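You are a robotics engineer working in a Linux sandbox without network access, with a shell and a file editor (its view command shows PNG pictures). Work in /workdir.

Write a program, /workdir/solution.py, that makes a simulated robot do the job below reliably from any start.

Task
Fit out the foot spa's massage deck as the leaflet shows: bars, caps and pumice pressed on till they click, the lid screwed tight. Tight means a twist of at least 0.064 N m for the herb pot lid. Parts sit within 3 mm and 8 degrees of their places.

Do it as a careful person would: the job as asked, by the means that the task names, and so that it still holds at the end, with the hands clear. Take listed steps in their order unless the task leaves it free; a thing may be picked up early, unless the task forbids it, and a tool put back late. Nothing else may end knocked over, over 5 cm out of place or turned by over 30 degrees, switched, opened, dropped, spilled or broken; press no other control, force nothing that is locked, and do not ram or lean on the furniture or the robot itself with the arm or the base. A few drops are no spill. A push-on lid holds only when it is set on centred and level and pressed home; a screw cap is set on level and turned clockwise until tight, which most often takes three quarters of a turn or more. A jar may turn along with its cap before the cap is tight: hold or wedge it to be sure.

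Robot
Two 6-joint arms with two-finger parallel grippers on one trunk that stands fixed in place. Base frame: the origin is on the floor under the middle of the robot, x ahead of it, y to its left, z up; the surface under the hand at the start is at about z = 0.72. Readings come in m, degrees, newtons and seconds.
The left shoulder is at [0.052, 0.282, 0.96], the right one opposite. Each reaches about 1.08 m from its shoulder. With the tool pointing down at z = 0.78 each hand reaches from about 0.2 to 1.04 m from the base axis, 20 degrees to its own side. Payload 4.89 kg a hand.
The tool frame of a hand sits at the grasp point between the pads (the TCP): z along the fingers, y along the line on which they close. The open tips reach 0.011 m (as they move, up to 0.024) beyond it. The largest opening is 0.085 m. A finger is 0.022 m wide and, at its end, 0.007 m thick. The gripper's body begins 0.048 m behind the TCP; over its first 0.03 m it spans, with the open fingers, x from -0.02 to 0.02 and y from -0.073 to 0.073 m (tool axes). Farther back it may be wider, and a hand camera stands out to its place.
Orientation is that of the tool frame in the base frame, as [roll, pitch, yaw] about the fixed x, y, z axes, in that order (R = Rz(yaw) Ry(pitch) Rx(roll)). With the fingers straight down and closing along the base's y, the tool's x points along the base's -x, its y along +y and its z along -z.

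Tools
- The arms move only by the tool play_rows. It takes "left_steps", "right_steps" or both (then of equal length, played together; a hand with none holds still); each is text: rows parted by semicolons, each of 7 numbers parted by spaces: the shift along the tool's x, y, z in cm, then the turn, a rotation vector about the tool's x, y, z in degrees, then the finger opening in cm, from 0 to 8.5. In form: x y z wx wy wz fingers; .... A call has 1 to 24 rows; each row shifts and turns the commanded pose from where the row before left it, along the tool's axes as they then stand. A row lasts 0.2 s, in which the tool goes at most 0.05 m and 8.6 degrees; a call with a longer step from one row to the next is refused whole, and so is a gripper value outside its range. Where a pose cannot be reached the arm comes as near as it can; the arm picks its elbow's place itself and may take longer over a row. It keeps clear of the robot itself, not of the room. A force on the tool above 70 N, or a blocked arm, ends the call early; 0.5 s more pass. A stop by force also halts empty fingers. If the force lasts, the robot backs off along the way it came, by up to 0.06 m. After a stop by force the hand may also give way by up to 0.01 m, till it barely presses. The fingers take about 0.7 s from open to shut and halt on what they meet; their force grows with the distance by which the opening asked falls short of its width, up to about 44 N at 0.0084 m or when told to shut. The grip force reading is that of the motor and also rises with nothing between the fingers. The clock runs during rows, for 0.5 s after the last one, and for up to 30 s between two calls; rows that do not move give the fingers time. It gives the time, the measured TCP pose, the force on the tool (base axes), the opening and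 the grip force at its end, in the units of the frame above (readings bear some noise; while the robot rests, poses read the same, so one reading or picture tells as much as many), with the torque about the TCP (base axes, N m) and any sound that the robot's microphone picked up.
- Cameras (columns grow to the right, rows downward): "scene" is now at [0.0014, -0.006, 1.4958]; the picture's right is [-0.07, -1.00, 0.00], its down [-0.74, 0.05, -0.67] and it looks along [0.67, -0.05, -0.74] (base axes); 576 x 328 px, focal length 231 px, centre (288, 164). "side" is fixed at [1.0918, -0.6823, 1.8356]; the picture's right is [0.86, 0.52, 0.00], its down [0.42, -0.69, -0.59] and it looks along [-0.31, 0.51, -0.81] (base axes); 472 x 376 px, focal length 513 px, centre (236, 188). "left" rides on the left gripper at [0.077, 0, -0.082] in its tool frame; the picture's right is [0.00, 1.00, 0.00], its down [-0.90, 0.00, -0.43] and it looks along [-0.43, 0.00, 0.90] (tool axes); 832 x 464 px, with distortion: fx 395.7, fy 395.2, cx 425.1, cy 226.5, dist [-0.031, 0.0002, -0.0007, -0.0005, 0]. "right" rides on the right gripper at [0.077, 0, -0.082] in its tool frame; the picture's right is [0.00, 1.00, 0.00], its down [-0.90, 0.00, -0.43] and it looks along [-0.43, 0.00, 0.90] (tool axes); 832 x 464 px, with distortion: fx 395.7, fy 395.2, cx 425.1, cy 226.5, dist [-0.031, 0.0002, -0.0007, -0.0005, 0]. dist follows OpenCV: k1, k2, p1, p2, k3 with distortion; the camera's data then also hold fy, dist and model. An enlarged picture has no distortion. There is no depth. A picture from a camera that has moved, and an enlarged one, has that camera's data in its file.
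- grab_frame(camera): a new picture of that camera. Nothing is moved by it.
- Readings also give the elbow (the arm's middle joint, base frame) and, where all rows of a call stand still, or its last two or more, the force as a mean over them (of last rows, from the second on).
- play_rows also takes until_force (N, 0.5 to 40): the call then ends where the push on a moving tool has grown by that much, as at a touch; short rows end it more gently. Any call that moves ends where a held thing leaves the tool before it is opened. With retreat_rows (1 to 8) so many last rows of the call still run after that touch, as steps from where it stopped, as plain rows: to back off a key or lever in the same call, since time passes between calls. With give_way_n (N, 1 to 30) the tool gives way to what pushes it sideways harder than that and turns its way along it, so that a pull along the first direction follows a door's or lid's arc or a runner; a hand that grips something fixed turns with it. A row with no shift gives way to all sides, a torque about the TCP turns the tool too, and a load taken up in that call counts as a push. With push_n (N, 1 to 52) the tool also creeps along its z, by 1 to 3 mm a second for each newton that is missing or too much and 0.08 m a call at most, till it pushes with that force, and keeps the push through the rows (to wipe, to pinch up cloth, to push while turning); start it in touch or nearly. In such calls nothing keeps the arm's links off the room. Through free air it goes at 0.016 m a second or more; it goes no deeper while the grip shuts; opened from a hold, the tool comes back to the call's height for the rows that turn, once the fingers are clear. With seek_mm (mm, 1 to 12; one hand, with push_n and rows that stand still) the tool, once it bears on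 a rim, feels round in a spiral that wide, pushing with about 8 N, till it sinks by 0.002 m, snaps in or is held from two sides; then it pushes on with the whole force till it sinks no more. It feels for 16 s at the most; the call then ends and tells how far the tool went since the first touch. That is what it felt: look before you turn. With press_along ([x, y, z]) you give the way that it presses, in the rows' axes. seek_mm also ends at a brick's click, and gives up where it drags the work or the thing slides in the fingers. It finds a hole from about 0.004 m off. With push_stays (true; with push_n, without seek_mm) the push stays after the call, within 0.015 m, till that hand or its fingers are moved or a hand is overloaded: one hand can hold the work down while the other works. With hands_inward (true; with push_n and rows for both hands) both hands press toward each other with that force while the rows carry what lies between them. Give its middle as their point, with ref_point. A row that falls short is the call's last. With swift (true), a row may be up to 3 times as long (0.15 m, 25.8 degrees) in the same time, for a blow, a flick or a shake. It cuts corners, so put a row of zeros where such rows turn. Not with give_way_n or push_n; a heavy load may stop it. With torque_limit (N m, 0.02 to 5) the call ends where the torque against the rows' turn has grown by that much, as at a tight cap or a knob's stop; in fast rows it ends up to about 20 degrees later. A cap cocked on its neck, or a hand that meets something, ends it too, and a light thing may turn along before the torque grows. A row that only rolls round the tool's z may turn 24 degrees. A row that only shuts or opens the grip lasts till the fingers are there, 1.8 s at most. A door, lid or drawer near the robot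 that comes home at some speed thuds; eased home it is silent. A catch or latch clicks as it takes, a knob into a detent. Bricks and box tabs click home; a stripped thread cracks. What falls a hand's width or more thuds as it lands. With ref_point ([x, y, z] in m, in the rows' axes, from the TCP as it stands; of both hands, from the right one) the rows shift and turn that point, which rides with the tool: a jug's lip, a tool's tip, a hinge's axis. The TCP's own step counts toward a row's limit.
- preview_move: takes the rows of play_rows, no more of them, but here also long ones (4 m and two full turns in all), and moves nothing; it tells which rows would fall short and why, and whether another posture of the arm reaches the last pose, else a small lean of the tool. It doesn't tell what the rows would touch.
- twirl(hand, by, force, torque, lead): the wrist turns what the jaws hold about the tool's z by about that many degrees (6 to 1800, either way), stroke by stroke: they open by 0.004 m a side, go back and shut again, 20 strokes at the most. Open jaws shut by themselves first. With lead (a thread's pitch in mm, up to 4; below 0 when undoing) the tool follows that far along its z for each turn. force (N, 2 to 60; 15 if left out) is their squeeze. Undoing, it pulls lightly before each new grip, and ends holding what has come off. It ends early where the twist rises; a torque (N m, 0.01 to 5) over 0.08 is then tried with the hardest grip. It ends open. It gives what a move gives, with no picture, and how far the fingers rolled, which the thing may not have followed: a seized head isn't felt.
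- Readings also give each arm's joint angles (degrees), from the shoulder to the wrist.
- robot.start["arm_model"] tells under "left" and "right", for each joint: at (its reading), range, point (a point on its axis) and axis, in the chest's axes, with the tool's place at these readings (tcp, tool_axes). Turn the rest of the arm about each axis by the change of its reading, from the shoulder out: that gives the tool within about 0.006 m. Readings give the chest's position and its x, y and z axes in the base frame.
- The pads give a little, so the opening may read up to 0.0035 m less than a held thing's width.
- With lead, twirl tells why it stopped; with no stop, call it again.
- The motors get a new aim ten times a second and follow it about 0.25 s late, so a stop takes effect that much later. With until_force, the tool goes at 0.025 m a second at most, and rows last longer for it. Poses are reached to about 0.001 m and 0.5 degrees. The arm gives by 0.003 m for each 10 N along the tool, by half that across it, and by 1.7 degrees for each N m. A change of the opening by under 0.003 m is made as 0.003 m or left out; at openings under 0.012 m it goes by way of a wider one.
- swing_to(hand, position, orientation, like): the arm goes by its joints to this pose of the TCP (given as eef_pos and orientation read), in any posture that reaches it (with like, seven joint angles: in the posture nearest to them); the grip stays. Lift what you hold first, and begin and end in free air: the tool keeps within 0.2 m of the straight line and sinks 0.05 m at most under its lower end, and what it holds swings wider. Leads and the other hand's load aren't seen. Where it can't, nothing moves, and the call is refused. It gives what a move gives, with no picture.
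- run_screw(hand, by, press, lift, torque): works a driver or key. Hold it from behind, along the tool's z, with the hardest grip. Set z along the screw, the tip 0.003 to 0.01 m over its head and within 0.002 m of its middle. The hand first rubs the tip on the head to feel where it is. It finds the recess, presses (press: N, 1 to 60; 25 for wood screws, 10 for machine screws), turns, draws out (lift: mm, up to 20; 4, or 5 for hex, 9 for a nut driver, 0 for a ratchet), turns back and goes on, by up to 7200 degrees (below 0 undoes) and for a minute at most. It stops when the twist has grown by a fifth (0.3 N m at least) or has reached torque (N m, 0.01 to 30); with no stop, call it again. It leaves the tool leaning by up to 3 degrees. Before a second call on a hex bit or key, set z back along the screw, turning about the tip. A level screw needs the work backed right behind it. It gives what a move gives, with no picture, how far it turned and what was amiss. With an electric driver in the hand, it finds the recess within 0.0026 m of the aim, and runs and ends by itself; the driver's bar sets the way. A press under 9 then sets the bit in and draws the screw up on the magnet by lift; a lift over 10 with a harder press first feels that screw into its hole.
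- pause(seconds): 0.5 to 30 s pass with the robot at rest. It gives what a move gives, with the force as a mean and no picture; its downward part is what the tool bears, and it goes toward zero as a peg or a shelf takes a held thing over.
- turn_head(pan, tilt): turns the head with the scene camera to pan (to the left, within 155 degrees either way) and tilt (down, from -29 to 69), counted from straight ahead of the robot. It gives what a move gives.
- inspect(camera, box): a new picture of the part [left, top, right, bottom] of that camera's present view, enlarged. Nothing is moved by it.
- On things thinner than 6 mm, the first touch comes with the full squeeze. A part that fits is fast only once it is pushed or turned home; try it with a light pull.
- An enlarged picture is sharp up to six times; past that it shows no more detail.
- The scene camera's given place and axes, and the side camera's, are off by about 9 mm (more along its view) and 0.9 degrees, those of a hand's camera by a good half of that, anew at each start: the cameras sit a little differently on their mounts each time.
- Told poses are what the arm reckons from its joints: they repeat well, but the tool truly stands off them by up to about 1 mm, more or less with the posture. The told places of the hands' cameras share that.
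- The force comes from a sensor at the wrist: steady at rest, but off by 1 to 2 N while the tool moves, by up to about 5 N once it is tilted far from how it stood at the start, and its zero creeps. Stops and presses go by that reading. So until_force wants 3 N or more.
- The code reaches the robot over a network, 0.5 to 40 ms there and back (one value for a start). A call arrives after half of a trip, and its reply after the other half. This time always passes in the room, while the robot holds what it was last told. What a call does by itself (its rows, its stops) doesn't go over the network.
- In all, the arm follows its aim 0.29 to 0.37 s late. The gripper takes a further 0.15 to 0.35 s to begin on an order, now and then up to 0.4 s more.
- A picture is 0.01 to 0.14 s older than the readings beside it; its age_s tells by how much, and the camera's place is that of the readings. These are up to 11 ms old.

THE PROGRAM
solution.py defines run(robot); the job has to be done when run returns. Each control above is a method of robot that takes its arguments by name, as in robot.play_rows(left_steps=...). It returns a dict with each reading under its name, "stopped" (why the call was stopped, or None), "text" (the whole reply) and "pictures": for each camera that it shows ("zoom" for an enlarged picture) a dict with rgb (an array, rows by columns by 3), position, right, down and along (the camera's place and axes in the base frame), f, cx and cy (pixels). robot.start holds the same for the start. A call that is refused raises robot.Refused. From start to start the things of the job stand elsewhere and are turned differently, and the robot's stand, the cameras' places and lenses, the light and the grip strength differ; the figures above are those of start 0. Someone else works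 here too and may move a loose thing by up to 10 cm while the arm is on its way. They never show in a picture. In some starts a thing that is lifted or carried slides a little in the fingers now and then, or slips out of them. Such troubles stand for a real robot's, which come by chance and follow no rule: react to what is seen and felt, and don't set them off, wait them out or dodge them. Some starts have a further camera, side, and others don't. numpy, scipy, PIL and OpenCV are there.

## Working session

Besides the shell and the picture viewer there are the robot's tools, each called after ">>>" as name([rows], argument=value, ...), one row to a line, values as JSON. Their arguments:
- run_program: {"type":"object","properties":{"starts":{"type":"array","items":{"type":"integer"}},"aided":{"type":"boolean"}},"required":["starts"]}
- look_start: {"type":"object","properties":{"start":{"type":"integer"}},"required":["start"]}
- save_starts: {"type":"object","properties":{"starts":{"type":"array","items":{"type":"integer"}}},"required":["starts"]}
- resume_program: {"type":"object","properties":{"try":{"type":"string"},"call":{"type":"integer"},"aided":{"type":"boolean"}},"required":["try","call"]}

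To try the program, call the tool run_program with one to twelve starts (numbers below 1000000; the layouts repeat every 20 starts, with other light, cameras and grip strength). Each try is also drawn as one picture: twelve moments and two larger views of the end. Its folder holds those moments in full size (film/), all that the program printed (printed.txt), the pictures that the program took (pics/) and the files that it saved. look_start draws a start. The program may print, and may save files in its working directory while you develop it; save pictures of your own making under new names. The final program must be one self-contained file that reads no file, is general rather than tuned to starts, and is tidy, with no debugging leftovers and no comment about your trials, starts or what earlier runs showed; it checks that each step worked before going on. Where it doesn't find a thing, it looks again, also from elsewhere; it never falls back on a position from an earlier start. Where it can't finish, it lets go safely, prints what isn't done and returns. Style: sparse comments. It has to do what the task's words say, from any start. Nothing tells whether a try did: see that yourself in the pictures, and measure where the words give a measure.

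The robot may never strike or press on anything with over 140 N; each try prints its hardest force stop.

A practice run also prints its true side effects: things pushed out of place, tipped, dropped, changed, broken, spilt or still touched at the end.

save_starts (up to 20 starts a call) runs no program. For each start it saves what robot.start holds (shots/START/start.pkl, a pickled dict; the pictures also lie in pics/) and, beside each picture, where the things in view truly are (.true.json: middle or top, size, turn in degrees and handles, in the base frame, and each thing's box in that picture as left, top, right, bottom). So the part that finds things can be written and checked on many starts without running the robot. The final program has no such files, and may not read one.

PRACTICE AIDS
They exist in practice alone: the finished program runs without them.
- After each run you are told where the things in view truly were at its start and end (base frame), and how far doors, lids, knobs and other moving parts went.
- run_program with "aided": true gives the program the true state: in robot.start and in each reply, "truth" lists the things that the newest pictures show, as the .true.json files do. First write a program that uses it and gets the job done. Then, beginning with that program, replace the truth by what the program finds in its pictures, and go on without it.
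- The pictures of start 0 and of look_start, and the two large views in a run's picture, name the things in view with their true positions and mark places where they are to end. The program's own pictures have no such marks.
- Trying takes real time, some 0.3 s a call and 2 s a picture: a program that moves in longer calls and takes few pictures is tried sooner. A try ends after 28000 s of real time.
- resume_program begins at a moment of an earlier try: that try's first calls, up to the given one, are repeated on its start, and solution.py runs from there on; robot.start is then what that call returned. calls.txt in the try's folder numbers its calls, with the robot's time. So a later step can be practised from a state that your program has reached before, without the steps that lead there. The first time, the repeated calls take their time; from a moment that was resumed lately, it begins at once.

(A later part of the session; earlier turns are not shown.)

```bash
cd /workdir && cat src/a_geo.py src/b_models.py src/d_arm.py src/z_debug.py
```

```text
"""Fits out the foot spa's massage deck in the order of the leaflet.

The deck and the parts are found by fitting their outlines to pictures from the hand cameras. Each part is gripped,
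lined up over its seat by sight, lowered by feel, pressed or screwed home where it has to be, and looked at again.
A part that slips, tumbles or is moved is looked for, stood upright and taken anew.
"""
from itertools import product

import cv2
import numpy as np
from scipy.spatial import ConvexHull
from scipy.spatial.transform import Rotation

MM = 0.001


# ---------------------------------------------------------------- poses

def pose(xyz=(0, 0, 0), yaw=0.0, pitch=0.0, roll=0.0):
    T = np.eye(4)
    T[:3, :3] = Rotation.from_euler('xyz', [roll, pitch, yaw], degrees=True).as_matrix()
    T[:3, 3] = xyz
    return T


def twist(d):
    T = np.eye(4)
    T[:3, :3] = Rotation.from_rotvec(d[3:]).as_matrix()
    T[:3, 3] = d[:3]
    return T


def untwist(T):
    return np.r_[T[:3, 3], Rotation.from_matrix(T[:3, :3]).as_rotvec()]


def inv(T):
    return np.linalg.inv(T)


def apply(T, P):
    return np.asarray(P) @ T[:3, :3].T + T[:3, 3]


def yaw_of(T):
    return np.degrees(np.arctan2(T[1, 0], T[0, 0]))


def tilt_of(T):
    return np.degrees(np.arccos(np.clip(T[2, 2], -1, 1)))


def raised(T, dz):
    return pose((0, 0, dz)) @ T


def upright(T):
    return pose(T[:3, 3], yaw_of(T))


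def apart(A, B):
    return np.linalg.norm(A[:2, 3] - B[:2, 3])


def wrap(a, period=360.0):
    return (a + period / 2) % period - period / 2


def ramp(x, lo, hi):
    return np.clip((x - lo) / (hi - lo), 0, 1)


def spread(xyz, angles):
    """Standard deviations of a pose, from mm and degrees."""
    return np.r_[np.ones(3) * xyz * MM, np.radians(np.ones(3) * angles)]


# ---------------------------------------------------------------- shapes (given in mm)

class Piece:
    """A convex lump of one colour. Only outlines of traced pieces are looked for in pictures."""

    def __init__(self, colour, points, traced=True):
        self.colour, self.traced = colour, traced
        self.points = np.asarray(points, float) * MM
        self.low, self.high = self.points.min(0), self.points.max(0)
        self.planes = np.unique(ConvexHull(self.points).equations.round(7), axis=0)


def lathe(profile, x=0.0, y=0.0, n=48):
    a = np.arange(n) * 2 * np.pi / n
    return np.concatenate([np.c_[x + r * np.cos(a), y + r * np.sin(a), np.full(n, z)] for r, z in profile])


def along_x(profile):
    return lathe(profile, n=32)[:, [2, 0, 1]]


def brick(x, y, sx, sy, z0, z1, r=0.0, foot=False):
    """A box whose upright and top edges (with foot, also its lower ones) are rounded by r."""
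    arc = np.radians([0, 30, 60, 90])
    levels = [(r * np.cos(b), z1 - r + r * np.sin(b)) for b in arc]
    levels += [(r * np.cos(b), z0 + r - r * np.sin(b)) for b in arc] if foot else [(r, z0)]
    return np.array([[x + i * (sx / 2 - r + q * np.cos(a)), y + j * (sy / 2 - r + q * np.sin(a)), z]
                     for q, z in levels for i in (-1, 1) for j in (-1, 1) for a in arc])


# ---------------------------------------------------------------- pictures

# hue, hue tolerance, saturation from..to at which the colour begins, saturation at which it ends
COLOURS = dict(teal=(187, 12, .30, .50, 2), orange=(24, 10, .45, .65, 2), purple=(266, 22, .18, .32, 2),
               yellow=(48, 10, .50, .66, 2), pink=(345, 22, .16, .28, 2), green=(103, 30, .22, .40, 2),
               brown=(39, 12, .24, .40, .80), blue=(216, 12, .36, .50, 2), deck=(200, 25, .07, .18, .52))


def hsv(rgb):
    out = cv2.cvtColor(np.ascontiguousarray(rgb, np.float32), cv2.COLOR_RGB2HSV)
    return out[..., 0], out[..., 1] * out[..., 2] / (out[..., 2] + 4), out[..., 2]


def likeness(rgb, colour):
    h, s, _ = hsv(rgb)
    hue, tol, lo, hi, end = COLOURS[colour]
    return ramp(np.abs(wrap(h - hue)), 1.5 * tol, 0.7 * tol) * ramp(s, lo, hi) * ramp(s, end, end - .1)


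def contrast(inner, outer, colour):
    """How much the change from inner to outer looks like the rim of a thing of this colour, 0 to 1."""
    if colour in COLOURS:
        return likeness(inner, colour) - likeness(outer, colour)
    (_, si, vi), (_, so, vo) = hsv(inner), hsv(outer)
    step = np.log((vi + 8) / (vo + 8))
    if colour in ('hole', 'black'):
        return ramp(-step, .1, .7 if colour == 'hole' else 1.1)
    if colour == 'white':
        blue = [(c[..., 2] - c[..., 0]) / (c.max(-1) + 8) for c in (inner, outer)]
        return ramp(blue[1] - blue[0], .04, .25) * ramp(blue[0], .14, .06) * ramp(si, .3, .2)
    return ramp(si, .35, .22) * np.clip(np.maximum(step / .6, -step / .9) + np.maximum(so - si, 0) / .3, 0, 1)


# The hand frame is the tool frame with x and z reversed, so that z is up when the fingers point down.
FLIP = np.diag([-1.0, 1.0, -1.0, 1.0])
CAMERA = pose((-0.077, 0, 0.0813)) @ pose(pitch=-25.5) @ pose(yaw=90, roll=180)


class View:
    """A white-balanced picture with its camera; cam is the camera's pose (right, down, along)."""

    def __init__(self, picture, gains, mount):
        self.told = np.eye(4)
        axes = np.array([picture[k] for k in ('right', 'down', 'along')], float).T
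        self.told[:3, :3] = Rotation.from_matrix(axes).as_matrix()
        self.told[:3, 3] = picture['position']
        self.cam, self.hand = self.told @ mount, self.told @ inv(CAMERA)
        self.f, self.centre = float(picture['f']), np.array([picture['cx'], picture['cy']], float)
        self.rgb = cv2.GaussianBlur(picture['rgb'].astype(np.float32) * np.float32(gains), (0, 0), 0.7)
        self.size = np.array(self.rgb.shape[1::-1])
        self.gripper = []   # (shape, pose) of the fingers and of their load

    def project(self, P):
        q = (np.asarray(P) - self.cam[:3, 3]) @ self.cam[:3, :3]
        return q[..., :2] / np.maximum(q[..., 2:], 0.01) * self.f + self.centre - 0.5

    def rays(self, uv):
        q = (np.asarray(uv, float) + 0.5 - self.centre) / self.f
        return np.concatenate([q, np.ones_like(q[..., :1])], -1) @ self.cam[:3, :3].T

    def on_level(self, uv, z):
        d = self.rays(uv)
        return self.cam[:3, 3] + d * (z - self.cam[2, 3]) / np.minimum(d[..., 2:], -0.05)

    def depth(self, P):
        return (np.asarray(P) - self.cam[:3, 3]) @ self.cam[:3, 2]

    def inside(self, uv, margin=3):
        return ((uv > margin) & (uv < self.size - 1 - margin)).all(-1)

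    def sample(self, uv):
        uv = np.float32(uv)
        return cv2.remap(self.rgb, uv[..., 0], uv[..., 1], cv2.INTER_LINEAR, borderMode=cv2.BORDER_REPLICATE)

    def hit_depth(self, uv, piece, T):
        """Depth at which the rays through uv enter the piece; infinite for those that miss it."""
        out = np.full(len(uv), np.inf)
        corners = self.project(apply(T, piece.points))
        near = ((uv >= corners.min(0)) & (uv <= corners.max(0))).all(1)
        if near.any():
            eye = apply(inv(T), self.cam[:3, 3])
            rate = self.rays(uv[near]) @ T[:3, :3] @ piece.planes[:, :3].T
            t = -(piece.planes[:, :3] @ eye + piece.planes[:, 3]) / np.where(np.abs(rate) < 1e-9, 1e-9, rate)
            enter, leave = np.where(rate < 0, t, 0).max(1), np.where(rate >= 0, t, np.inf).min(1)
            out[near] = np.where(enter < leave, enter, np.inf)
        return out


# ---------------------------------------------------------------- the kit

class Kind:
    """A sort of part, in mm. Its frame lies at the middle of its foot, and the fingers close along its y."""

    def __init__(self, name, shape, size, tips, entry, squeeze=5.0, shift=0.0, rough=0.5, short=0.0, clicks=False, mark=None):
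        self.name, self.shape, self.colour = name, shape, shape[0].colour
        self.length, self.width, self.height = (v * MM for v in size)
        self.round, self.long = size[0] == size[1], size[0] > 2 * size[1]
        self.tips = tips * MM        # height of the fingertips over the foot
        self.shift = shift * MM      # of the grip from the middle, along x
        self.entry = entry * MM      # way down from first meeting the seat to home
        self.short = short * MM      # last of that way, which it doesn't go by being lowered
        self.squeeze, self.rough, self.clicks = squeeze * MM, rough * MM, clicks
        self.mark = mark             # height of the end that tells which way up it is, and the radius of its bore (0: nubs)
        self.middle = pose((0, 0, self.height / 2))
        self.points = np.concatenate([piece.points for piece in shape])
        layers = np.concatenate([self.points * [k, 1, 1] for k in np.linspace(1, 0, 9)])
        self.skin = layers[np.unique((layers / 0.005).round(), axis=0, return_index=True)[1]]


def roller(colour, profiles):
    axle = along_x([(3.2, -38.5), (3.2, 38.5)])
    return [Piece(colour, along_x(p) + [0, 0, 12.7]) for p in profiles] + [Piece('steel', axle + [0, 0, 12.7], False)]


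RIB = [(10.3, -4.43), (12.3, -1.48), (13.05, 0), (12.3, 1.48), (10.3, 4.43)]
RIBBED = Kind('ribbed roller', roller('teal', [[(r, x + 8.86 * i) for r, x in RIB] for i in range(-3, 4)]),
              (62, 26, 26), tips=6, entry=20.5)
STUDDED = Kind('studded roller', roller('orange', [[(10.1, -31), (11.1, -30), (12.6, -26), (12.6, 26), (11.1, 30), (10.1, 31)]]),
               (62, 26, 26), tips=6, entry=20.5, rough=1.6)
BAR = Kind('keeper bar', [Piece('grey', brick(0, 0, 144, 16, 9.9, 10))]
           + [Piece('hole', lathe([(3.5, 9.95), (3.5, 10.05)], x, 0, 24)) for x in (-62, 62)]
           + [Piece('side', brick(0, 0, 144, 16, 0, 9.9), False)],
           (144, 16, 10), tips=2.5, entry=8, shift=-23, squeeze=8, short=1.2, clicks=True)
BAR_ON_EDGE = [Piece('grey', brick(0, 7.95, 144, 0.1, 0, 10)), Piece('side', brick(0, -0.05, 144, 15.9, 0, 10), False)]
DISC = Kind('heel disc', [Piece('purple', lathe([(24, 0), (24, 11.8), (23.4, 12.5)]))], (48, 48, 13), tips=3, entry=22, mark=(12.5, 0))
CAP = Kind('disc cap', [Piece('yellow', lathe([(9, 0), (9, 8), (8.4, 11.8), (4, 13.5), (0.5, 14)], n=32))],
           (18, 18, 14), tips=2.5, entry=8.6, short=2.2, clicks=True, mark=(0, 3.7))
PAD = Kind('toe pad', [Piece('pink', brick(0, 0, 40, 34, -0.2, 16.3, 1.5, True))], (40, 34, 17), tips=7.5, entry=5, squeeze=6, mark=(16.3, 0))
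BASKET = Kind('herb basket', [Piece('green', lathe([(18.7, 0), (19.5, 0.9), (19.5, 29.5)]))],
              (39, 39, 30), tips=20.5, entry=18, squeeze=3, mark=(29.5, 17))
BLOCK = Kind('herb block', [Piece('brown', lathe([(13.3, 0), (14, 0.8), (14, 22.3), (12.7, 23.6)]))],
             (28, 28, 24), tips=18, entry=20, squeeze=3, short=2.8)
LID = Kind('lid', [Piece('blue', lathe([(28, 0), (28, 30.3), (27, 32.2)])), Piece('blue', lathe([(4.8, 32), (4.8, 40.5)], n=16))],
           (56, 56, 32), tips=18, entry=26, squeeze=6, short=4.5, mark=(0, 24.5))
PUMICE = Kind('pumice', [Piece('grey', lathe([(19, 0), (19, 9), (18.5, 13.7), (14, 18.7), (1, 21.3)]))],
              (38, 38, 22), tips=2.5, entry=8.5, short=1.5, clicks=True, mark=(0, 4.8))
ROLLERS = (STUDDED, RIBBED)
KINDS = [STUDDED, RIBBED, BAR, DISC, CAP, PAD, BASKET, BLOCK, LID, PUMICE]


def deck_shape():
    """The deck's frame lies on the mat under the middle rail, with y toward the heel spindles."""
    white = []
    for x in (-80, 0, 80):
        white.append(brick(x, 0, 16, 144, 14, 27.7, 1))
        white += [brick(x, y, 16, size, 26.7, 38.6, 1) for y, size in ((-61, 22), (-23, 38), (23, 38), (61, 22))]
        white += [lathe([(3.3, 38.6), (3.3, 44.5), (2.3, 46.5)], x, y, 16) for y in (-62, 62)]
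    for k in (-1, 1):
        white.append(lathe([(5.55, 14), (5.55, 26.6), (5, 27.1)], 46 * k, 108, 24))
        white.append(lathe([(3.6, 27.1), (3.6, 33.7), (2.6, 35.7)], 46 * k, 108, 16))
        white += [brick(66 * k + j * 19.3, -107, 2.8, 47.4, 14, 18.8, 0.5) for j in (-1, 1)]
        white += [brick(66 * k, -107 + j * 22.3, 41.4, 2.8, 14, 18.8, 0.5) for j in (-1, 1)]
    white.append(lathe([(23.8, 14), (23.8, 31.2), (23.1, 31.9)], 0, -141))
    return [Piece('deck', brick(0, -15, 190, 320, 1.4, 14, 4.3, True))] + [Piece('white', p) for p in white]


DECK = deck_shape()
PLATE = pose((0, -0.015, 0))


def leaflet_steps():
    """The leaflet's steps in their order, each a list of (kind, pose on the deck)."""
    def seat(kind, x, y, z, yaw=0):
        return kind, pose(np.array([x, y, z]) * MM, yaw)

    return [[seat(RIBBED if y else STUDDED, x, y, 18.2) for x in (40, -40) for y in (0, -46, 46)],
            [seat(BAR, x, 0, 38.6, 90) for x in (80, 0, -80)],
            [seat(DISC, x, 108, 14) for x in (46, -46)],
            [seat(CAP, x, 108, 27.1) for x in (46, -46)],
            [seat(PAD, x, -107, 14, 90) for x in (66, -66)],
            [seat(BASKET, 0, -141, 14)],
            [seat(BLOCK, 0, -141, 24)],
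            [seat(LID, 0, -141, 22)],
            [seat(PUMICE, 0, -141, 54.2)]]


STEPS = leaflet_steps()


def tip_depth(opening):
    """How far the fingertips reach beyond the TCP; they swing on an arc."""
    return np.sqrt(0.057 ** 2 - (min(opening, 0.085) / 2 - 0.0065) ** 2) - 0.0332


def finger_boxes(opening):
    """Half depth in x and ranges of y and z, in mm, of the links of one finger and of the hand's body."""
    w, tip = opening / 2 / MM, -tip_depth(opening) / MM
    return [(11, w, w + 6.5, tip, tip + 37), (7.5, w + 6.5, w + 13.5, tip + 7, tip + 45),
            (15, w + 1, w + 19, tip + 36, 60), (20, 0, min(w + 42, 75), 48, 80), (9, w + 15, min(w + 40, 75), tip + 42, 60)]


def gripper_shape(opening):
    pieces = []
    w, tip = opening / 2 / MM, -tip_depth(opening) / MM
    pad = [(k * (6 + 5 * np.sin(a)), tip + 5 - 5 * np.cos(a)) for k in (-1, 1) for a in np.radians(range(0, 91, 15))]
    pad += [(-11, tip + 37), (11, tip + 37)]
    for k in (-1, 1):
        pieces.append(Piece('black', [(x, k * y, z) for x, z in pad for y in (w, w + 1.5)]))
        pieces.append(Piece('black', [(x, k * y, z) for x, z in pad for y in (w + 1.5, w + 6.5)], False))
        pieces += [Piece('black', brick(0, k * (y0 + y1) / 2, 2 * x, y1 - y0, z0, z1), False)
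                   for x, y0, y1, z0, z1 in finger_boxes(opening)[1:]]
    return pieces


def finger_points(opening):
    """Points on the lower and outer faces of the fingers and the palm."""
    return MM * np.array([(a, k * b, c) for x, y0, y1, z0, z1 in finger_boxes(opening) for k in (-1, 1)
                          for a in np.linspace(-x, x, 5) for b in (y0, y1) for c in (z0, z0 + 7, z0 + 16)])


CAMERA_BODY = np.array([(x, y, z) for x, z in ((-62, 70), (-77, 78), (-92, 88), (-100, 108)) for y in (-25, -8, 8, 25)]) * MM
HAND_BODY = np.r_[CAMERA_BODY, lathe([(40, 72), (55, 88), (55, 104), (48, 125), (48, 150), (48, 175), (48, 200)], n=20) * MM]
WRIST_JOINT = lathe([(0, -55), (25, -50), (42, -35), (55, 0)], n=10) * MM


# ---------------------------------------------------------------- the arms

WIDE = 0.085
GIVE = 0.0005   # m by which the aim lies beyond the hand for each newton of push


class Setback(Exception):
    pass


class Arm:
    def __init__(self, robot, side):
        self.robot, self.side, self.reading = robot, side, robot.start
        self.aim, self.asked, self.load = self.hand(), WIDE, None
        self.mount, self.gains, self.level, self.clicked = np.eye(4), None, None, False
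        model = robot.start['arm_model'][side]
        points, axis = np.array(model['point'], float), np.array(model['axis'][1], float)
        flat = points - np.outer(points @ axis, axis)
        self.base = points[0] + robot.start['chest position']
        self.offset = (points[5] - points[0]) @ axis
        self.span = np.linalg.norm(flat[3] - flat[1]) + np.linalg.norm(flat[4] - flat[3])
        self.wrist = np.linalg.norm(np.cross(points[6] - points[5], model['axis'][6]))
        self.tool = abs((points[5] - model['tcp']) @ model['axis'][6])
        self.rest = pose(self.base + [0.38, np.sign(self.base[1]) * 0.12, 0.08])

    def read(self, name):
        return self.reading[f'{self.side}_{name}']

    def hand(self):
        roll, pitch, yaw = self.read('orientation')
        return pose(self.read('eef_pos'), yaw, pitch, roll) @ FLIP

    def holds(self):
        return self.read('width') > self.asked + 1.3 * MM

    def wrist_joints(self, T):
        """The two crossings of the wrist's axes and the forearm's end, with the hand at T; None if it can't stand so."""
        p = T[:3, 3] + self.tool * T[:3, 2] - self.base
        radius = np.hypot(*p[:2])
        bearing = np.arctan2(p[1], p[0]) - np.arcsin(self.offset / max(radius, 0.3))
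        across = np.array([-np.sin(bearing), np.cos(bearing), 0])
        ahead = np.cross(across, T[:3, 2])
        size = np.linalg.norm(ahead)
        if radius < 0.3 or size < 0.45 or abs(yaw_of(T) - np.degrees(bearing)) > 160 or abs(yaw_of(T)) > 150:
            return None
        return self.base + np.cumsum([p, -self.wrist * ahead / size, -self.offset * across], axis=0)

    def spare_reach(self, T):
        """How much farther the arm could stretch with the hand at T; below zero if it can't get there."""
        joints = self.wrist_joints(T)
        return -1.0 if joints is None else self.span - np.linalg.norm(joints[2] - self.base)

    def bulk(self, T):
        """Points on the hand's body, its camera and the wrist."""
        return np.concatenate([apply(T, HAND_BODY), *(joint + WRIST_JOINT for joint in self.wrist_joints(T))])

    def drawn_in(self, T, spare=0.02):
        """T, moved toward the arm's base as far as needed to be in easy reach."""
        way = (self.base - T[:3, 3]) * [1, 1, 0]
        way *= 0.01 / np.linalg.norm(way)
        for _ in range(40):
            if not -1 < self.spare_reach(T) < spare:
                break
            T = pose(way) @ T
        return T

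    def play(self, path, **options):
        """Takes the hand through the poses of path, one a row. False if it was stopped on the way."""
        for first in range(0, len(path), 24):
            poses = [self.aim] + path[first:first + 24]
            rows = [[*untwist(FLIP @ inv(a) @ b @ FLIP) / spread(10, 1), self.asked * 100] for a, b in zip(poses, poses[1:])]
            text = '; '.join(' '.join(f'{v:.4f}' for v in row) for row in rows)
            self.reading = self.robot.play_rows(**{f'{self.side}_steps': text}, **options)
            self.aim = poses[-1]
            extra(self.reading)  #D
            self.clicked |= any(line.startswith('heard') and ('snap' in line or 'click' in line)
                                for line in self.reading['text'].splitlines())
            if self.reading['stopped']:
                self.aim = self.hand()
                return False
        return True

    def line(self, T, stride, eased):
        a, b = (np.r_[P[:3, 3], Rotation.from_matrix(P[:3, :3]).as_euler('xyz', True)[::-1]] for P in (self.aim, T))
        n = max(np.linalg.norm(b[:3] - a[:3]) / stride, np.abs(b[3:] - a[3:]).sum() / 8)
        n = int(np.ceil(1.5 * n if eased else n)) + eased
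        t = np.linspace(0, 1, max(n, 1) + 1)[1:]
        return [pose(v[:3], *v[3:]) for v in a + np.outer(t * t * (3 - 2 * t) if eased else t, b - a)]

    def go(self, T, settle=2, stride=0.045):
        """Goes to T through free air. At rest there, the reading tells how far the aim has drifted."""
        for _ in range(2):
            if not self.play(self.line(T, stride, True) + [T] * settle):
                raise Setback(f'the {self.side} arm was stopped on its way')
            drift = untwist(inv(T) @ self.hand()) * (settle >= 2)
            if np.abs(drift / spread(2, 1.2)).max() < 1:
                self.aim = T @ twist(drift / 2)
                return
            log('off aim', fmt(twist(drift)))  #D
            self.aim = self.hand()

    def feel(self, T, force, stride=2 * MM):
        """Goes slowly toward T; False if it met something."""
        return self.play(self.line(T, stride, False), until_force=force)

    def push(self, force, rows, **options):
        """Presses down with this force and eases off again; gives the height that the hand came to."""
        self.play([self.aim] * rows, push_n=force, **options)
        T, give = self.hand(), GIVE * max(self.read('force')[2] - 1, 0)
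        self.aim = raised(T, -give)
        self.play(self.line(T, 4 * MM, False) + [T])
        return T[2, 3]

    def grip(self, opening, wait=1):
        self.asked = float(np.clip(opening, 0, WIDE))
        self.play([self.aim] * (1 + wait))

    def look(self):
        picture = self.robot.inspect(camera=self.side, box=[0, 0, 832, 464])['pictures']['zoom']
        if self.gains is None:
            self.gains = white_balance(picture['rgb'])
        view = View(picture, self.gains, self.mount)
        view.gripper.append((gripper_shape(self.read('width')), view.hand))
        if self.load:
            view.gripper.append((self.load.kind.shape, view.hand @ self.load.pose))
        keep(self, view, picture)  #D
        return view


import pickle, time, os, re
np.set_printoptions(precision=4, suppress=True, linewidth=220)
LOG = open('log.txt', 'w') if 'solution' in __name__ or __name__ != 'lib' else None
KEPT, STATE = [], {'calls': 0, 'clock': 0}
KNOWN = {'stopped', 'text', 'clock', 'pictures', 'chest position', 'chest axes', 'head pan, tilt', 'truth'}
_init = View.__init__
def _new(self, *a):
    _init(self, *a); self.marks = []; self.notes = []
View.__init__ = _new
def log(*a):
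    print('[%4.0f c%d #%d]' % (STATE['clock'], STATE['calls'] + len(KEPT), len(KEPT) - 1), *a, flush=True, file=LOG)
def extra(r):
    STATE['clock'] = r.get('clock', STATE['clock']); STATE['calls'] += 1
    more = [l for l in r['text'].split('\n') if not l.startswith(('left_', 'right_', 'left j', 'right j', 'clock', 'chest', 'head pan', 'truth'))]
    more = [l.replace('the force on the tool changed by as much as was asked; the commanded pose now lies on the row\'s line, as far along as the tool got', 'touch') for l in more]
    if more: log('   ~', ' | '.join(more)[:400])
def flush():
    for k in KEPT:
        v = k.pop('view', None)
        if v is not None:
            k['marks'] = [(v.project(P).astype(np.float16), g) for P, g in v.marks]; k['notes'] = v.notes
def keep(arm, view, picture):
    for k in KEPT[:-8]:
        v = k.pop('view', None)
        if v is not None:
            k['marks'] = [(v.project(P).astype(np.float16), g) for P, g in v.marks]; k['notes'] = v.notes
    KEPT.append(dict(view=view, side=arm.side, gains=arm.gains, mount=arm.mount, width=arm.read('width'), hand=arm.hand(),
                     pic={k: v for k, v in picture.items() if k != 'rgb'}, clock=STATE['clock'], ctx=pickle.dumps(STATE.get('ctx', lambda: None)())))
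def dump():
    flush(); pickle.dump(KEPT, open('kept.pkl', 'wb'))
def fmt(T):
    return '(%.1f %.1f %.1f | %.1f %.1f %.1f)' % (*(T[:3, 3] / MM), *Rotation.from_matrix(T[:3, :3]).as_euler('xyz', True))
def fs(fit):
    return 'm%.2f s%.2f r%.2f' % (fit.match, fit.seen, getattr(fit, 'rms', 9))
def forces(arm):
    return 'F%s T%s w%.1f g%.0f' % (np.round(arm.read('force'), 1), np.round(arm.read('torque'), 3), arm.read('width') / MM, arm.read('gripper_force'))
_plain_run = run
def run(robot):
    try: _plain_run(robot)
    finally: dump()
```

```bash
cd /workdir && for s in 15 16 9; do echo "=== $s"; grep -E "INJECT|SETBACK|examine|== |REVIEW|nudged" runs/023_start$s/log.txt | tail -n 48 | head -n 30 | cut -c1-230; done; cat dev/t_stuck.py; cat dev/p_drop.py
```

```text
=== 15
[ 892 c466 #126] examine toe pad (570.6 -339.2 736.4 | 0.0 0.0 0.0) (571.5 -338.7 736.9 | 0.0 0.0 120.0) m1.00 s1.00 r0.08 (570.6 -339.0 736.4 | 0.3 -0.0 120.1) tilt 0 misfit 0.3
[ 892 c466 #126] == right toe pad (570.6 -339.0 727.9 | 0.0 0.0 120.1) -> (-66.0 -107.0 14.0 | 0.0 0.0 90.0) 0
[ 926 c483 #130] == right herb basket (838.7 -436.5 727.8 | 0.0 0.0 -0.0) -> (0.0 -141.0 14.0 | 0.0 0.0 0.0) 0
[ 941 c492 #132] INJECT herb basket (38.1 -222.4 100.8 | -0.1 0.0 0.1)
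[ 941 c492 #132] SETBACK injected
[ 964 c505 #137] examine herb basket (828.5 -420.2 742.9 | 0.0 0.0 0.0) (828.2 -419.7 755.4 | 0.0 0.0 0.0) m0.99 s1.00 r0.05 (828.1 -419.8 743.2 | -0.3 0.2 90.1) tilt 0 misfit 0.2
[ 964 c505 #137] == right herb basket (828.1 -419.8 727.9 | 0.0 0.0 90.1) -> (0.0 -141.0 14.0 | 0.0 0.0 0.0) 0
[ 995 c521 #141] == right herb block (672.1 -445.7 727.8 | 0.0 0.0 0.0) -> (0.0 -141.0 24.0 | 0.0 0.0 0.0) 0
[1009 c529 #143] INJECT herb block (-73.9 -344.9 100.6 | -0.2 0.1 -0.3)
[1009 c529 #143] SETBACK injected
[1031 c542 #148] examine herb block (671.6 -446.2 739.9 | 0.0 0.0 0.0) (672.1 -445.7 742.1 | 0.0 0.0 0.0) m0.99 s1.00 r0.08 (671.6 -445.9 739.9 | -0.3 -0.5 45.1) tilt 1 misfit 7.9
[1031 c542 #148] SETBACK the herb block is not where it was
[1054 c553 #153] examine herb block (671.5 -446.1 739.9 | 0.0 0.0 0.0) (671.9 -446.0 744.3 | 0.0 0.0 0.0) m0.98 s1.00 r0.06 (671.7 -445.9 739.9 | -0.1 -0.5 -0.0) tilt 0 misfit 7.9
[1054 c553 #153] SETBACK the herb block is not where it was
[1076 c564 #158] examine herb block (671.6 -446.2 739.9 | 0.0 0.0 0.0) (671.4 -445.5 744.1 | 0.0 0.0 0.0) m0.97 s1.00 r0.09 (671.7 -445.9 739.9 | -0.1 -0.1 45.1) tilt 0 misfit 8.0
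[1076 c564 #158] SETBACK the herb block is not where it was
[1098 c575 #163] examine herb block (671.6 -445.8 739.9 | 0.0 0.0 0.0) (672.1 -446.1 742.5 | 0.0 0.0 0.0) m0.97 s1.00 r0.05 (671.7 -446.0 740.0 | 0.0 -0.2 -45.1) tilt 0 misfit 8.0
[1098 c575 #163] SETBACK the herb block is not where it was
[1121 c586 #168] examine herb block (671.5 -446.0 739.9 | 0.0 0.0 0.0) (671.5 -446.1 743.4 | 0.0 0.0 0.0) m1.00 s1.00 r0.07 (671.7 -445.9 740.0 | 0.5 -0.2 -45.2) tilt 1 misfit 8.0
[1121 c586 #168] SETBACK the herb block is not where it was
[1143 c597 #173] examine herb block (671.8 -445.8 739.9 | 0.0 0.0 0.0) (671.5 -445.9 743.4 | 0.0 0.0 0.0) m0.98 s1.00 r0.08 (671.7 -445.9 740.2 | 0.3 -0.3 -0.1) tilt 0 misfit 8.2
[1143 c597 #173] SETBACK the herb block is not where it was
[1165 c608 #178] examine herb block (671.6 -445.9 739.9 | 0.0 0.0 0.0) (672.5 -445.2 742.2 | 0.0 0.0 0.0) m0.98 s1.00 r0.08 (671.5 -445.9 740.0 | 0.4 -0.2 -45.2) tilt 0 misfit 8.0
[1165 c608 #178] SETBACK the herb block is not where it was
[1188 c619 #183] examine herb block (671.8 -445.8 739.9 | 0.0 0.0 0.0) (671.7 -446.3 743.1 | 0.0 0.0 0.0) m1.00 s1.00 r0.08 (671.6 -446.0 739.9 | 0.4 -0.3 -45.2) tilt 0 misfit 7.9
[1188 c619 #183] SETBACK the herb block is not where it was
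[1210 c630 #188] examine herb block (671.6 -446.0 739.9 | 0.0 0.0 0.0) (671.9 -446.0 742.9 | 0.0 0.0 0.0) m0.99 s1.00 r0.08 (671.6 -445.8 740.1 | 0.5 0.0 -45.3) tilt 0 misfit 8.1
[1210 c630 #188] SETBACK the herb block is not where it was
[1232 c641 #193] examine herb block (671.7 -445.8 739.9 | 0.0 0.0 0.0) (671.7 -445.8 743.4 | 0.0 0.0 0.0) m0.98 s1.00 r0.07 (671.5 -445.9 740.1 | 0.0 -0.3 -0.0) tilt 0 misfit 8.1
[1232 c641 #193] SETBACK the herb block is not where it was
=== 16
[ 768 c382 #107] examine disc cap (768.4 83.3 749.4 | 0.0 0.0 0.0) (767.5 82.1 751.4 | 0.0 0.0 0.0) m0.74 s0.83 r0.07 (767.3 81.8 749.6 | -1.2 1.3 -49.2) tilt 2 misfit 0.1
[ 768 c382 #107] == left disc cap (767.3 81.8 742.6 | 0.0 0.0 -49.2) -> (46.0 108.0 27.1 | 0.0 0.0 0.0) 0
[ 772 c384 #108] SETBACK the disc cap is not where it was
[ 795 c395 #113] examine disc cap (767.8 83.2 749.0 | 0.0 0.0 0.0) (767.3 82.8 750.6 | 0.0 0.0 0.0) m0.72 s0.93 r0.11 (767.2 82.0 749.5 | 0.1 -2.8 -46.7) tilt 3 misfit 0.2
[ 795 c395 #113] == left disc cap (767.2 82.0 742.5 | 0.0 0.0 -46.7) -> (46.0 108.0 27.1 | 0.0 0.0 0.0) 0
[ 799 c397 #114] SETBACK the disc cap is not where it was
[ 821 c408 #119] examine disc cap (768.0 83.0 748.9 | 0.0 0.0 0.0) (766.7 82.1 751.3 | 0.0 0.0 0.0) m0.71 s0.93 r0.12 (767.2 81.8 749.6 | -0.7 2.1 -179.2) tilt 2 misfit 0.0
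[ 821 c408 #119] == left disc cap (767.2 81.8 742.6 | 0.0 0.0 -179.2) -> (46.0 108.0 27.1 | 0.0 0.0 0.0) 0
[ 826 c410 #120] SETBACK the disc cap is not where it was
[ 847 c421 #125] examine disc cap (768.6 83.8 748.3 | 0.0 0.0 0.0) (766.8 81.9 751.3 | 0.0 0.0 0.0) m0.79 s0.79 r0.13 (767.2 82.0 749.7 | -7.3 1.7 0.0) tilt 7 misfit 0.7
[ 847 c421 #125] == left disc cap (767.2 82.0 742.7 | 0.0 0.0 0.0) -> (46.0 108.0 27.1 | 0.0 0.0 0.0) 0
[ 852 c423 #126] SETBACK the disc cap is not where it was
[ 874 c434 #131] examine disc cap (767.9 82.7 749.6 | 0.0 0.0 0.0) (767.3 82.0 750.5 | 0.0 0.0 0.0) m0.73 s0.92 r0.12 (767.3 81.8 749.4 | -3.3 -1.5 -46.2) tilt 4 misfit 0.4
[ 874 c434 #131] == left disc cap (767.3 81.8 742.4 | 0.0 0.0 -46.2) -> (46.0 108.0 27.1 | 0.0 0.0 0.0) 0
[ 878 c436 #132] SETBACK the disc cap is not where it was
[ 900 c447 #137] examine disc cap (767.8 83.1 749.5 | 0.0 0.0 0.0) (767.6 82.2 750.1 | 0.0 0.0 0.0) m0.73 s0.92 r0.09 (767.3 81.8 749.3 | 0.1 -1.2 -47.2) tilt 1 misfit 0.2
[ 900 c447 #137] == left disc cap (767.3 81.8 742.3 | 0.0 0.0 -47.2) -> (46.0 108.0 27.1 | 0.0 0.0 0.0) 0
[ 904 c449 #138] SETBACK the disc cap is not where it was
[ 927 c460 #143] examine disc cap (767.8 83.3 748.7 | 0.0 0.0 0.0) (767.7 82.1 751.5 | 0.0 0.0 0.0) m0.77 s0.74 r0.08 (767.2 81.9 749.7 | -1.6 5.2 -0.1) tilt 5 misfit 0.4
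[ 927 c460 #143] == left disc cap (767.2 81.9 742.7 | 0.0 0.0 -0.1) -> (46.0 108.0 27.1 | 0.0 0.0 0.0) 0
[ 932 c462 #144] SETBACK the disc cap is not where it was
[ 953 c473 #149] examine disc cap (768.3 83.1 749.8 | 0.0 0.0 0.0) (767.5 81.3 751.4 | 0.0 0.0 0.0) m0.75 s0.80 r0.10 (767.3 81.9 749.6 | 3.7 -2.2 -135.8) tilt 4 misfit 0.3
[ 953 c473 #149] == left disc cap (767.3 81.9 742.6 | 0.0 0.0 -135.8) -> (46.0 108.0 27.1 | 0.0 0.0 0.0) 0
[ 958 c475 #150] SETBACK the disc cap is not where it was
[ 980 c486 #155] examine disc cap (768.4 83.3 749.2 | 0.0 0.0 0.0) (767.4 81.7 750.5 | 0.0 0.0 0.0) m0.79 s0.80 r0.09 (767.3 81.9 749.5 | -2.1 2.1 45.9) tilt 3 misfit 0.2
[ 980 c486 #155] == left disc cap (767.3 81.9 742.5 | 0.0 0.0 45.9) -> (46.0 108.0 27.1 | 0.0 0.0 0.0) 0
[ 985 c488 #156] SETBACK the disc cap is not where it was
[1006 c499 #161] examine disc cap (767.7 82.7 751.5 | 0.0 0.0 0.0) (767.7 81.9 751.6 | 0.0 0.0 0.0) m0.76 s0.79 r0.08 (767.2 81.9 749.5 | 2.2 -0.4 92.3) tilt 2 misfit 0.1
[1006 c499 #161] == left disc cap (767.2 81.9 742.5 | 0.0 0.0 92.3) -> (46.0 108.0 27.1 | 0.0 0.0 0.0) 0
[1011 c501 #162] SETBACK the disc cap is not where it was
=== 9
[1084 c544 #138] examine herb basket (798.5 -212.3 743.2 | 0.0 0.0 0.0) (798.7 -211.8 757.2 | 0.0 0.0 0.0) m0.98 s1.00 r0.05 (798.6 -212.2 743.7 | -0.0 -0.1 45.0) tilt 0 misfit 0.5
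[1084 c544 #138] == right herb basket (798.6 -212.2 728.2 | 0.0 0.0 45.0) -> (0.0 -141.0 14.0 | 0.0 0.0 0.0) 0
[1114 c560 #142] == right herb block (740.4 -274.9 728.1 | 0.0 0.0 0.0) -> (0.0 -141.0 24.0 | 0.0 0.0 0.0) 0
[1129 c569 #144] INJECT herb block (0.6 -141.4 99.1 | -0.0 0.0 0.0)
[1129 c569 #144] SETBACK injected
[1150 c582 #149] examine herb block (742.2 -196.9 740.2 | 0.0 0.0 0.0) (742.5 -196.7 745.4 | 0.0 0.0 0.0) m0.99 s1.00 r0.08 (742.3 -197.0 740.4 | -0.1 -0.1 45.0) tilt 0 misfit 0.2
[1150 c582 #149] == right herb block (742.3 -197.0 728.2 | 0.0 0.0 45.0) -> (0.0 -141.0 24.0 | 0.0 0.0 0.0) 0
[1182 c599 #153] == right lid (658.3 -339.6 728.1 | 0.0 0.0 -0.0) -> (0.0 -141.0 22.0 | 0.0 0.0 0.0) 0
[1196 c607 #155] INJECT lid (-83.8 -340.5 95.1 | 0.0 0.0 0.2)
[1196 c607 #155] SETBACK injected
[1218 c620 #160] examine lid (659.5 -339.1 744.2 | 0.0 0.0 0.0) (658.8 -338.4 758.9 | 0.0 0.0 0.0) m0.90 s1.00 r0.19 (658.7 -339.1 744.6 | 0.1 -0.4 -0.0) tilt 0 misfit 8.3
[1218 c620 #160] SETBACK the lid is not where it was
[1241 c631 #165] examine lid (659.0 -338.4 744.2 | 0.0 0.0 0.0) (658.6 -338.4 758.9 | 0.0 0.0 0.0) m0.90 s1.00 r0.20 (658.7 -339.0 744.7 | -0.4 0.2 45.1) tilt 0 misfit 8.3
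[1241 c631 #165] SETBACK the lid is not where it was
[1264 c642 #170] examine lid (658.7 -338.3 744.2 | 0.0 0.0 0.0) (659.4 -338.8 757.6 | 0.0 0.0 0.0) m0.90 s1.00 r0.15 (658.8 -339.2 744.4 | 0.2 0.2 90.3) tilt 0 misfit 8.2
[1264 c642 #170] SETBACK the lid is not where it was
[1286 c653 #175] examine lid (658.6 -338.6 744.2 | 0.0 0.0 0.0) (659.1 -338.7 758.7 | 0.0 0.0 0.0) m0.90 s1.00 r0.19 (658.7 -339.1 744.6 | 0.3 -0.7 -90.1) tilt 1 misfit 8.1
[1286 c653 #175] SETBACK the lid is not where it was
[1309 c664 #180] examine lid (658.9 -338.5 744.2 | 0.0 0.0 0.0) (659.6 -338.7 758.9 | 0.0 0.0 0.0) m0.91 s1.00 r0.20 (658.8 -339.2 744.7 | -0.5 -0.0 90.2) tilt 0 misfit 8.3
[1309 c664 #180] SETBACK the lid is not where it was
[1332 c675 #185] examine lid (658.9 -338.4 744.2 | 0.0 0.0 0.0) (658.5 -338.2 759.5 | 0.0 0.0 0.0) m0.90 s1.00 r0.14 (658.8 -339.0 744.5 | 0.2 -0.4 -90.1) tilt 0 misfit 8.1
[1332 c675 #185] SETBACK the lid is not where it was
[1354 c686 #190] examine lid (658.8 -338.3 744.2 | 0.0 0.0 0.0) (658.8 -338.8 759.4 | 0.0 0.0 0.0) m0.91 s1.00 r0.19 (658.9 -339.0 744.7 | -0.1 -0.5 90.3) tilt 1 misfit 8.3
[1354 c686 #190] SETBACK the lid is not where it was
[1377 c697 #195] examine lid (659.0 -338.4 744.2 | 0.0 0.0 0.0) (659.1 -338.4 758.1 | 0.0 0.0 0.0) m0.90 s1.00 r0.15 (658.8 -339.2 744.5 | 0.1 0.1 44.9) tilt 0 misfit 8.3
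[1377 c697 #195] SETBACK the lid is not where it was
[1399 c708 #200] examine lid (658.9 -338.3 744.2 | 0.0 0.0 0.0) (659.6 -338.8 759.4 | 0.0 0.0 0.0) m0.89 s1.00 r0.14 (658.8 -338.9 744.6 | -0.8 -0.0 0.1) tilt 1 misfit 8.1
[1399 c708 #200] SETBACK the lid is not where it was
[1422 c719 #205] examine lid (658.9 -338.4 744.2 | 0.0 0.0 0.0) (658.3 -338.8 759.2 | 0.0 0.0 0.0) m0.90 s1.00 r0.15 (658.7 -339.0 744.6 | 0.3 -0.5 -90.1) tilt 1 misfit 8.1
[1422 c719 #205] SETBACK the lid is not where it was
import sys; sys.path.insert(0,'dev')
from t_hover import *
import lib, time
lib.log=lambda *a:print('   ',*a)
class Stop(Exception): pass
def job_at(run,idx,start):
    K=load(run); st=pickle.load(open(f'shots/{start}/start.pkl','rb'))
    class R:
        class Refused(Exception): pass
    R.start=st
    job=Job(R); job.scene=scene_of(K[idx]); job.busy=job.arms[K[idx]['side']=='left']
    for a in job.arms: a.level=job.scene.level
    def use(a): raise Stop
    job.use=use
    return job,K
def attempt(f,*a):
    t=time.time()
    try: f(*a)
    except Stop: pass
    except Setback as e: print('    SETBACK',e)
    print('    %.1fs'%(time.time()-t))
def near(job,kind,xy): return min((p for p in job.scene.loose if p.kind is kind),key=lambda p:np.linalg.norm(p.middle()[:2]-np.array(xy)*MM))
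if __name__=='__main__':
    job,K=job_at('runs/015_start1',53,1); print(1); attempt(job.advance); attempt(job.nudge,near(job,RIBBED,(808,94)))
    job,K=job_at('runs/015_start2',33,2); print(2); attempt(job.advance); attempt(job.nudge,near(job,STUDDED,(690,18))); attempt(job.nudge,near(job,STUDDED,(823,-17)))
    job,K=job_at('runs/015_start3',142,3); print(3); p=near(job,CAP,(573,17)); 
    for ids in ([137,138,139],[142,143,144],[147,148,149],[152,153,154]):
        vs=[view_of(K[i]) for i in ids]; g=triangulate(vs,CAP,p.middle(),job.scene.things(p)); t=time.time()
        f=fit_askew(vs,CAP,g,job.scene.things(p),lambda T:job.scene.misfit(p,T)); print(fs(f),fmt(f.pose@CAP.middle),'%.0f'%tilt_of(f.pose),'%.1f'%(job.scene.misfit(p,f.pose)/MM),'%.1fs'%(time.time()-t))
    p.pose=f.pose; p.sure=False
    for _ in range(3): attempt(job.set_right,p)
    job,K=job_at('runs/015_start4',70,4); print(4); p=near(job,BAR,(500,-95))
    for ids in ([50,51,52],[55,56,57],[65,66,67],[70,71,72]):
        vs=[view_of(K[i]) for i in ids]; g=triangulate(vs,BAR,p.middle(),job.scene.things(p)); t=time.time()
        f=fit_askew(vs,BAR,g,job.scene.things(p),lambda T:job.scene.misfit(p,T)); print(fmt(g),fs(f),fmt(f.pose@BAR.middle),'%.0f'%tilt_of(f.pose),'%.1f'%(job.scene.misfit(p,f.pose)/MM),'%.1fs'%(time.time()-t))
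    p.pose=f.pose; p.sure=False
    for _ in range(3): attempt(job.set_right,p)
    attempt(job.nudge,p)
    print(7)
    for i in (61,62,86,87,88):
        job,K=job_at('runs/015_start7',i,7); job.scene.loose=[p for p in job.scene.loose if job.scene.within_mat(p.pose[None,:3,3])>0]
        v=view_of(K[i]); job.scene.upset={BAR}; n=len(job.scene.loose); t=time.time(); job.scene.suspect(v,BAR); print(i,*v.notes,[fmt(p.pose) for p in job.scene.loose[n:]],'%.1fs'%(time.time()-t),sep='\n   ')


_offer, _rng, _drops = Job.offer, np.random.default_rng(), {}
def offer(self, arm, seat):
    part = arm.load; kind = part.kind
    chance = 0.25 if kind in ROLLERS else 0.5 if kind is BAR else 0.75
    if _drops.get(kind, 0) < (1 if kind in ROLLERS or kind in (BASKET, BLOCK, LID, PUMICE) else 2) and _rng.random() < chance:
        _drops[kind] = _drops.get(kind, 0) + 1
        T = self.scene.deck @ seat @ inv(part.pose)
        floor = self.scene.top() + 0.01 + max(0.024, T[2, 3] - part.foot(T))
        if _rng.random() < 0.3:
            path = arm.line(raised(arm.aim, floor - arm.aim[2, 3]), 0.045, True); k = 1
        else:
            arm.go(raised(arm.aim, floor - arm.aim[2, 3]), 0)
            path = arm.line(raised(T, floor - T[2, 3]), 0.045, True); k = int(_rng.integers(0, max(len(path) - 2, 1)))
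        if k: arm.play(path[:k])
        arm.asked += 0.02
        arm.play((path[k:] + path[-1:] * 4)[:4])
        arm.asked = arm.read('width')
        log('INJECT', kind.name, fmt(inv(self.scene.deck) @ arm.hand()))
        raise Setback('injected')
    return _offer(self, arm, seat)
Job.offer = offer
```

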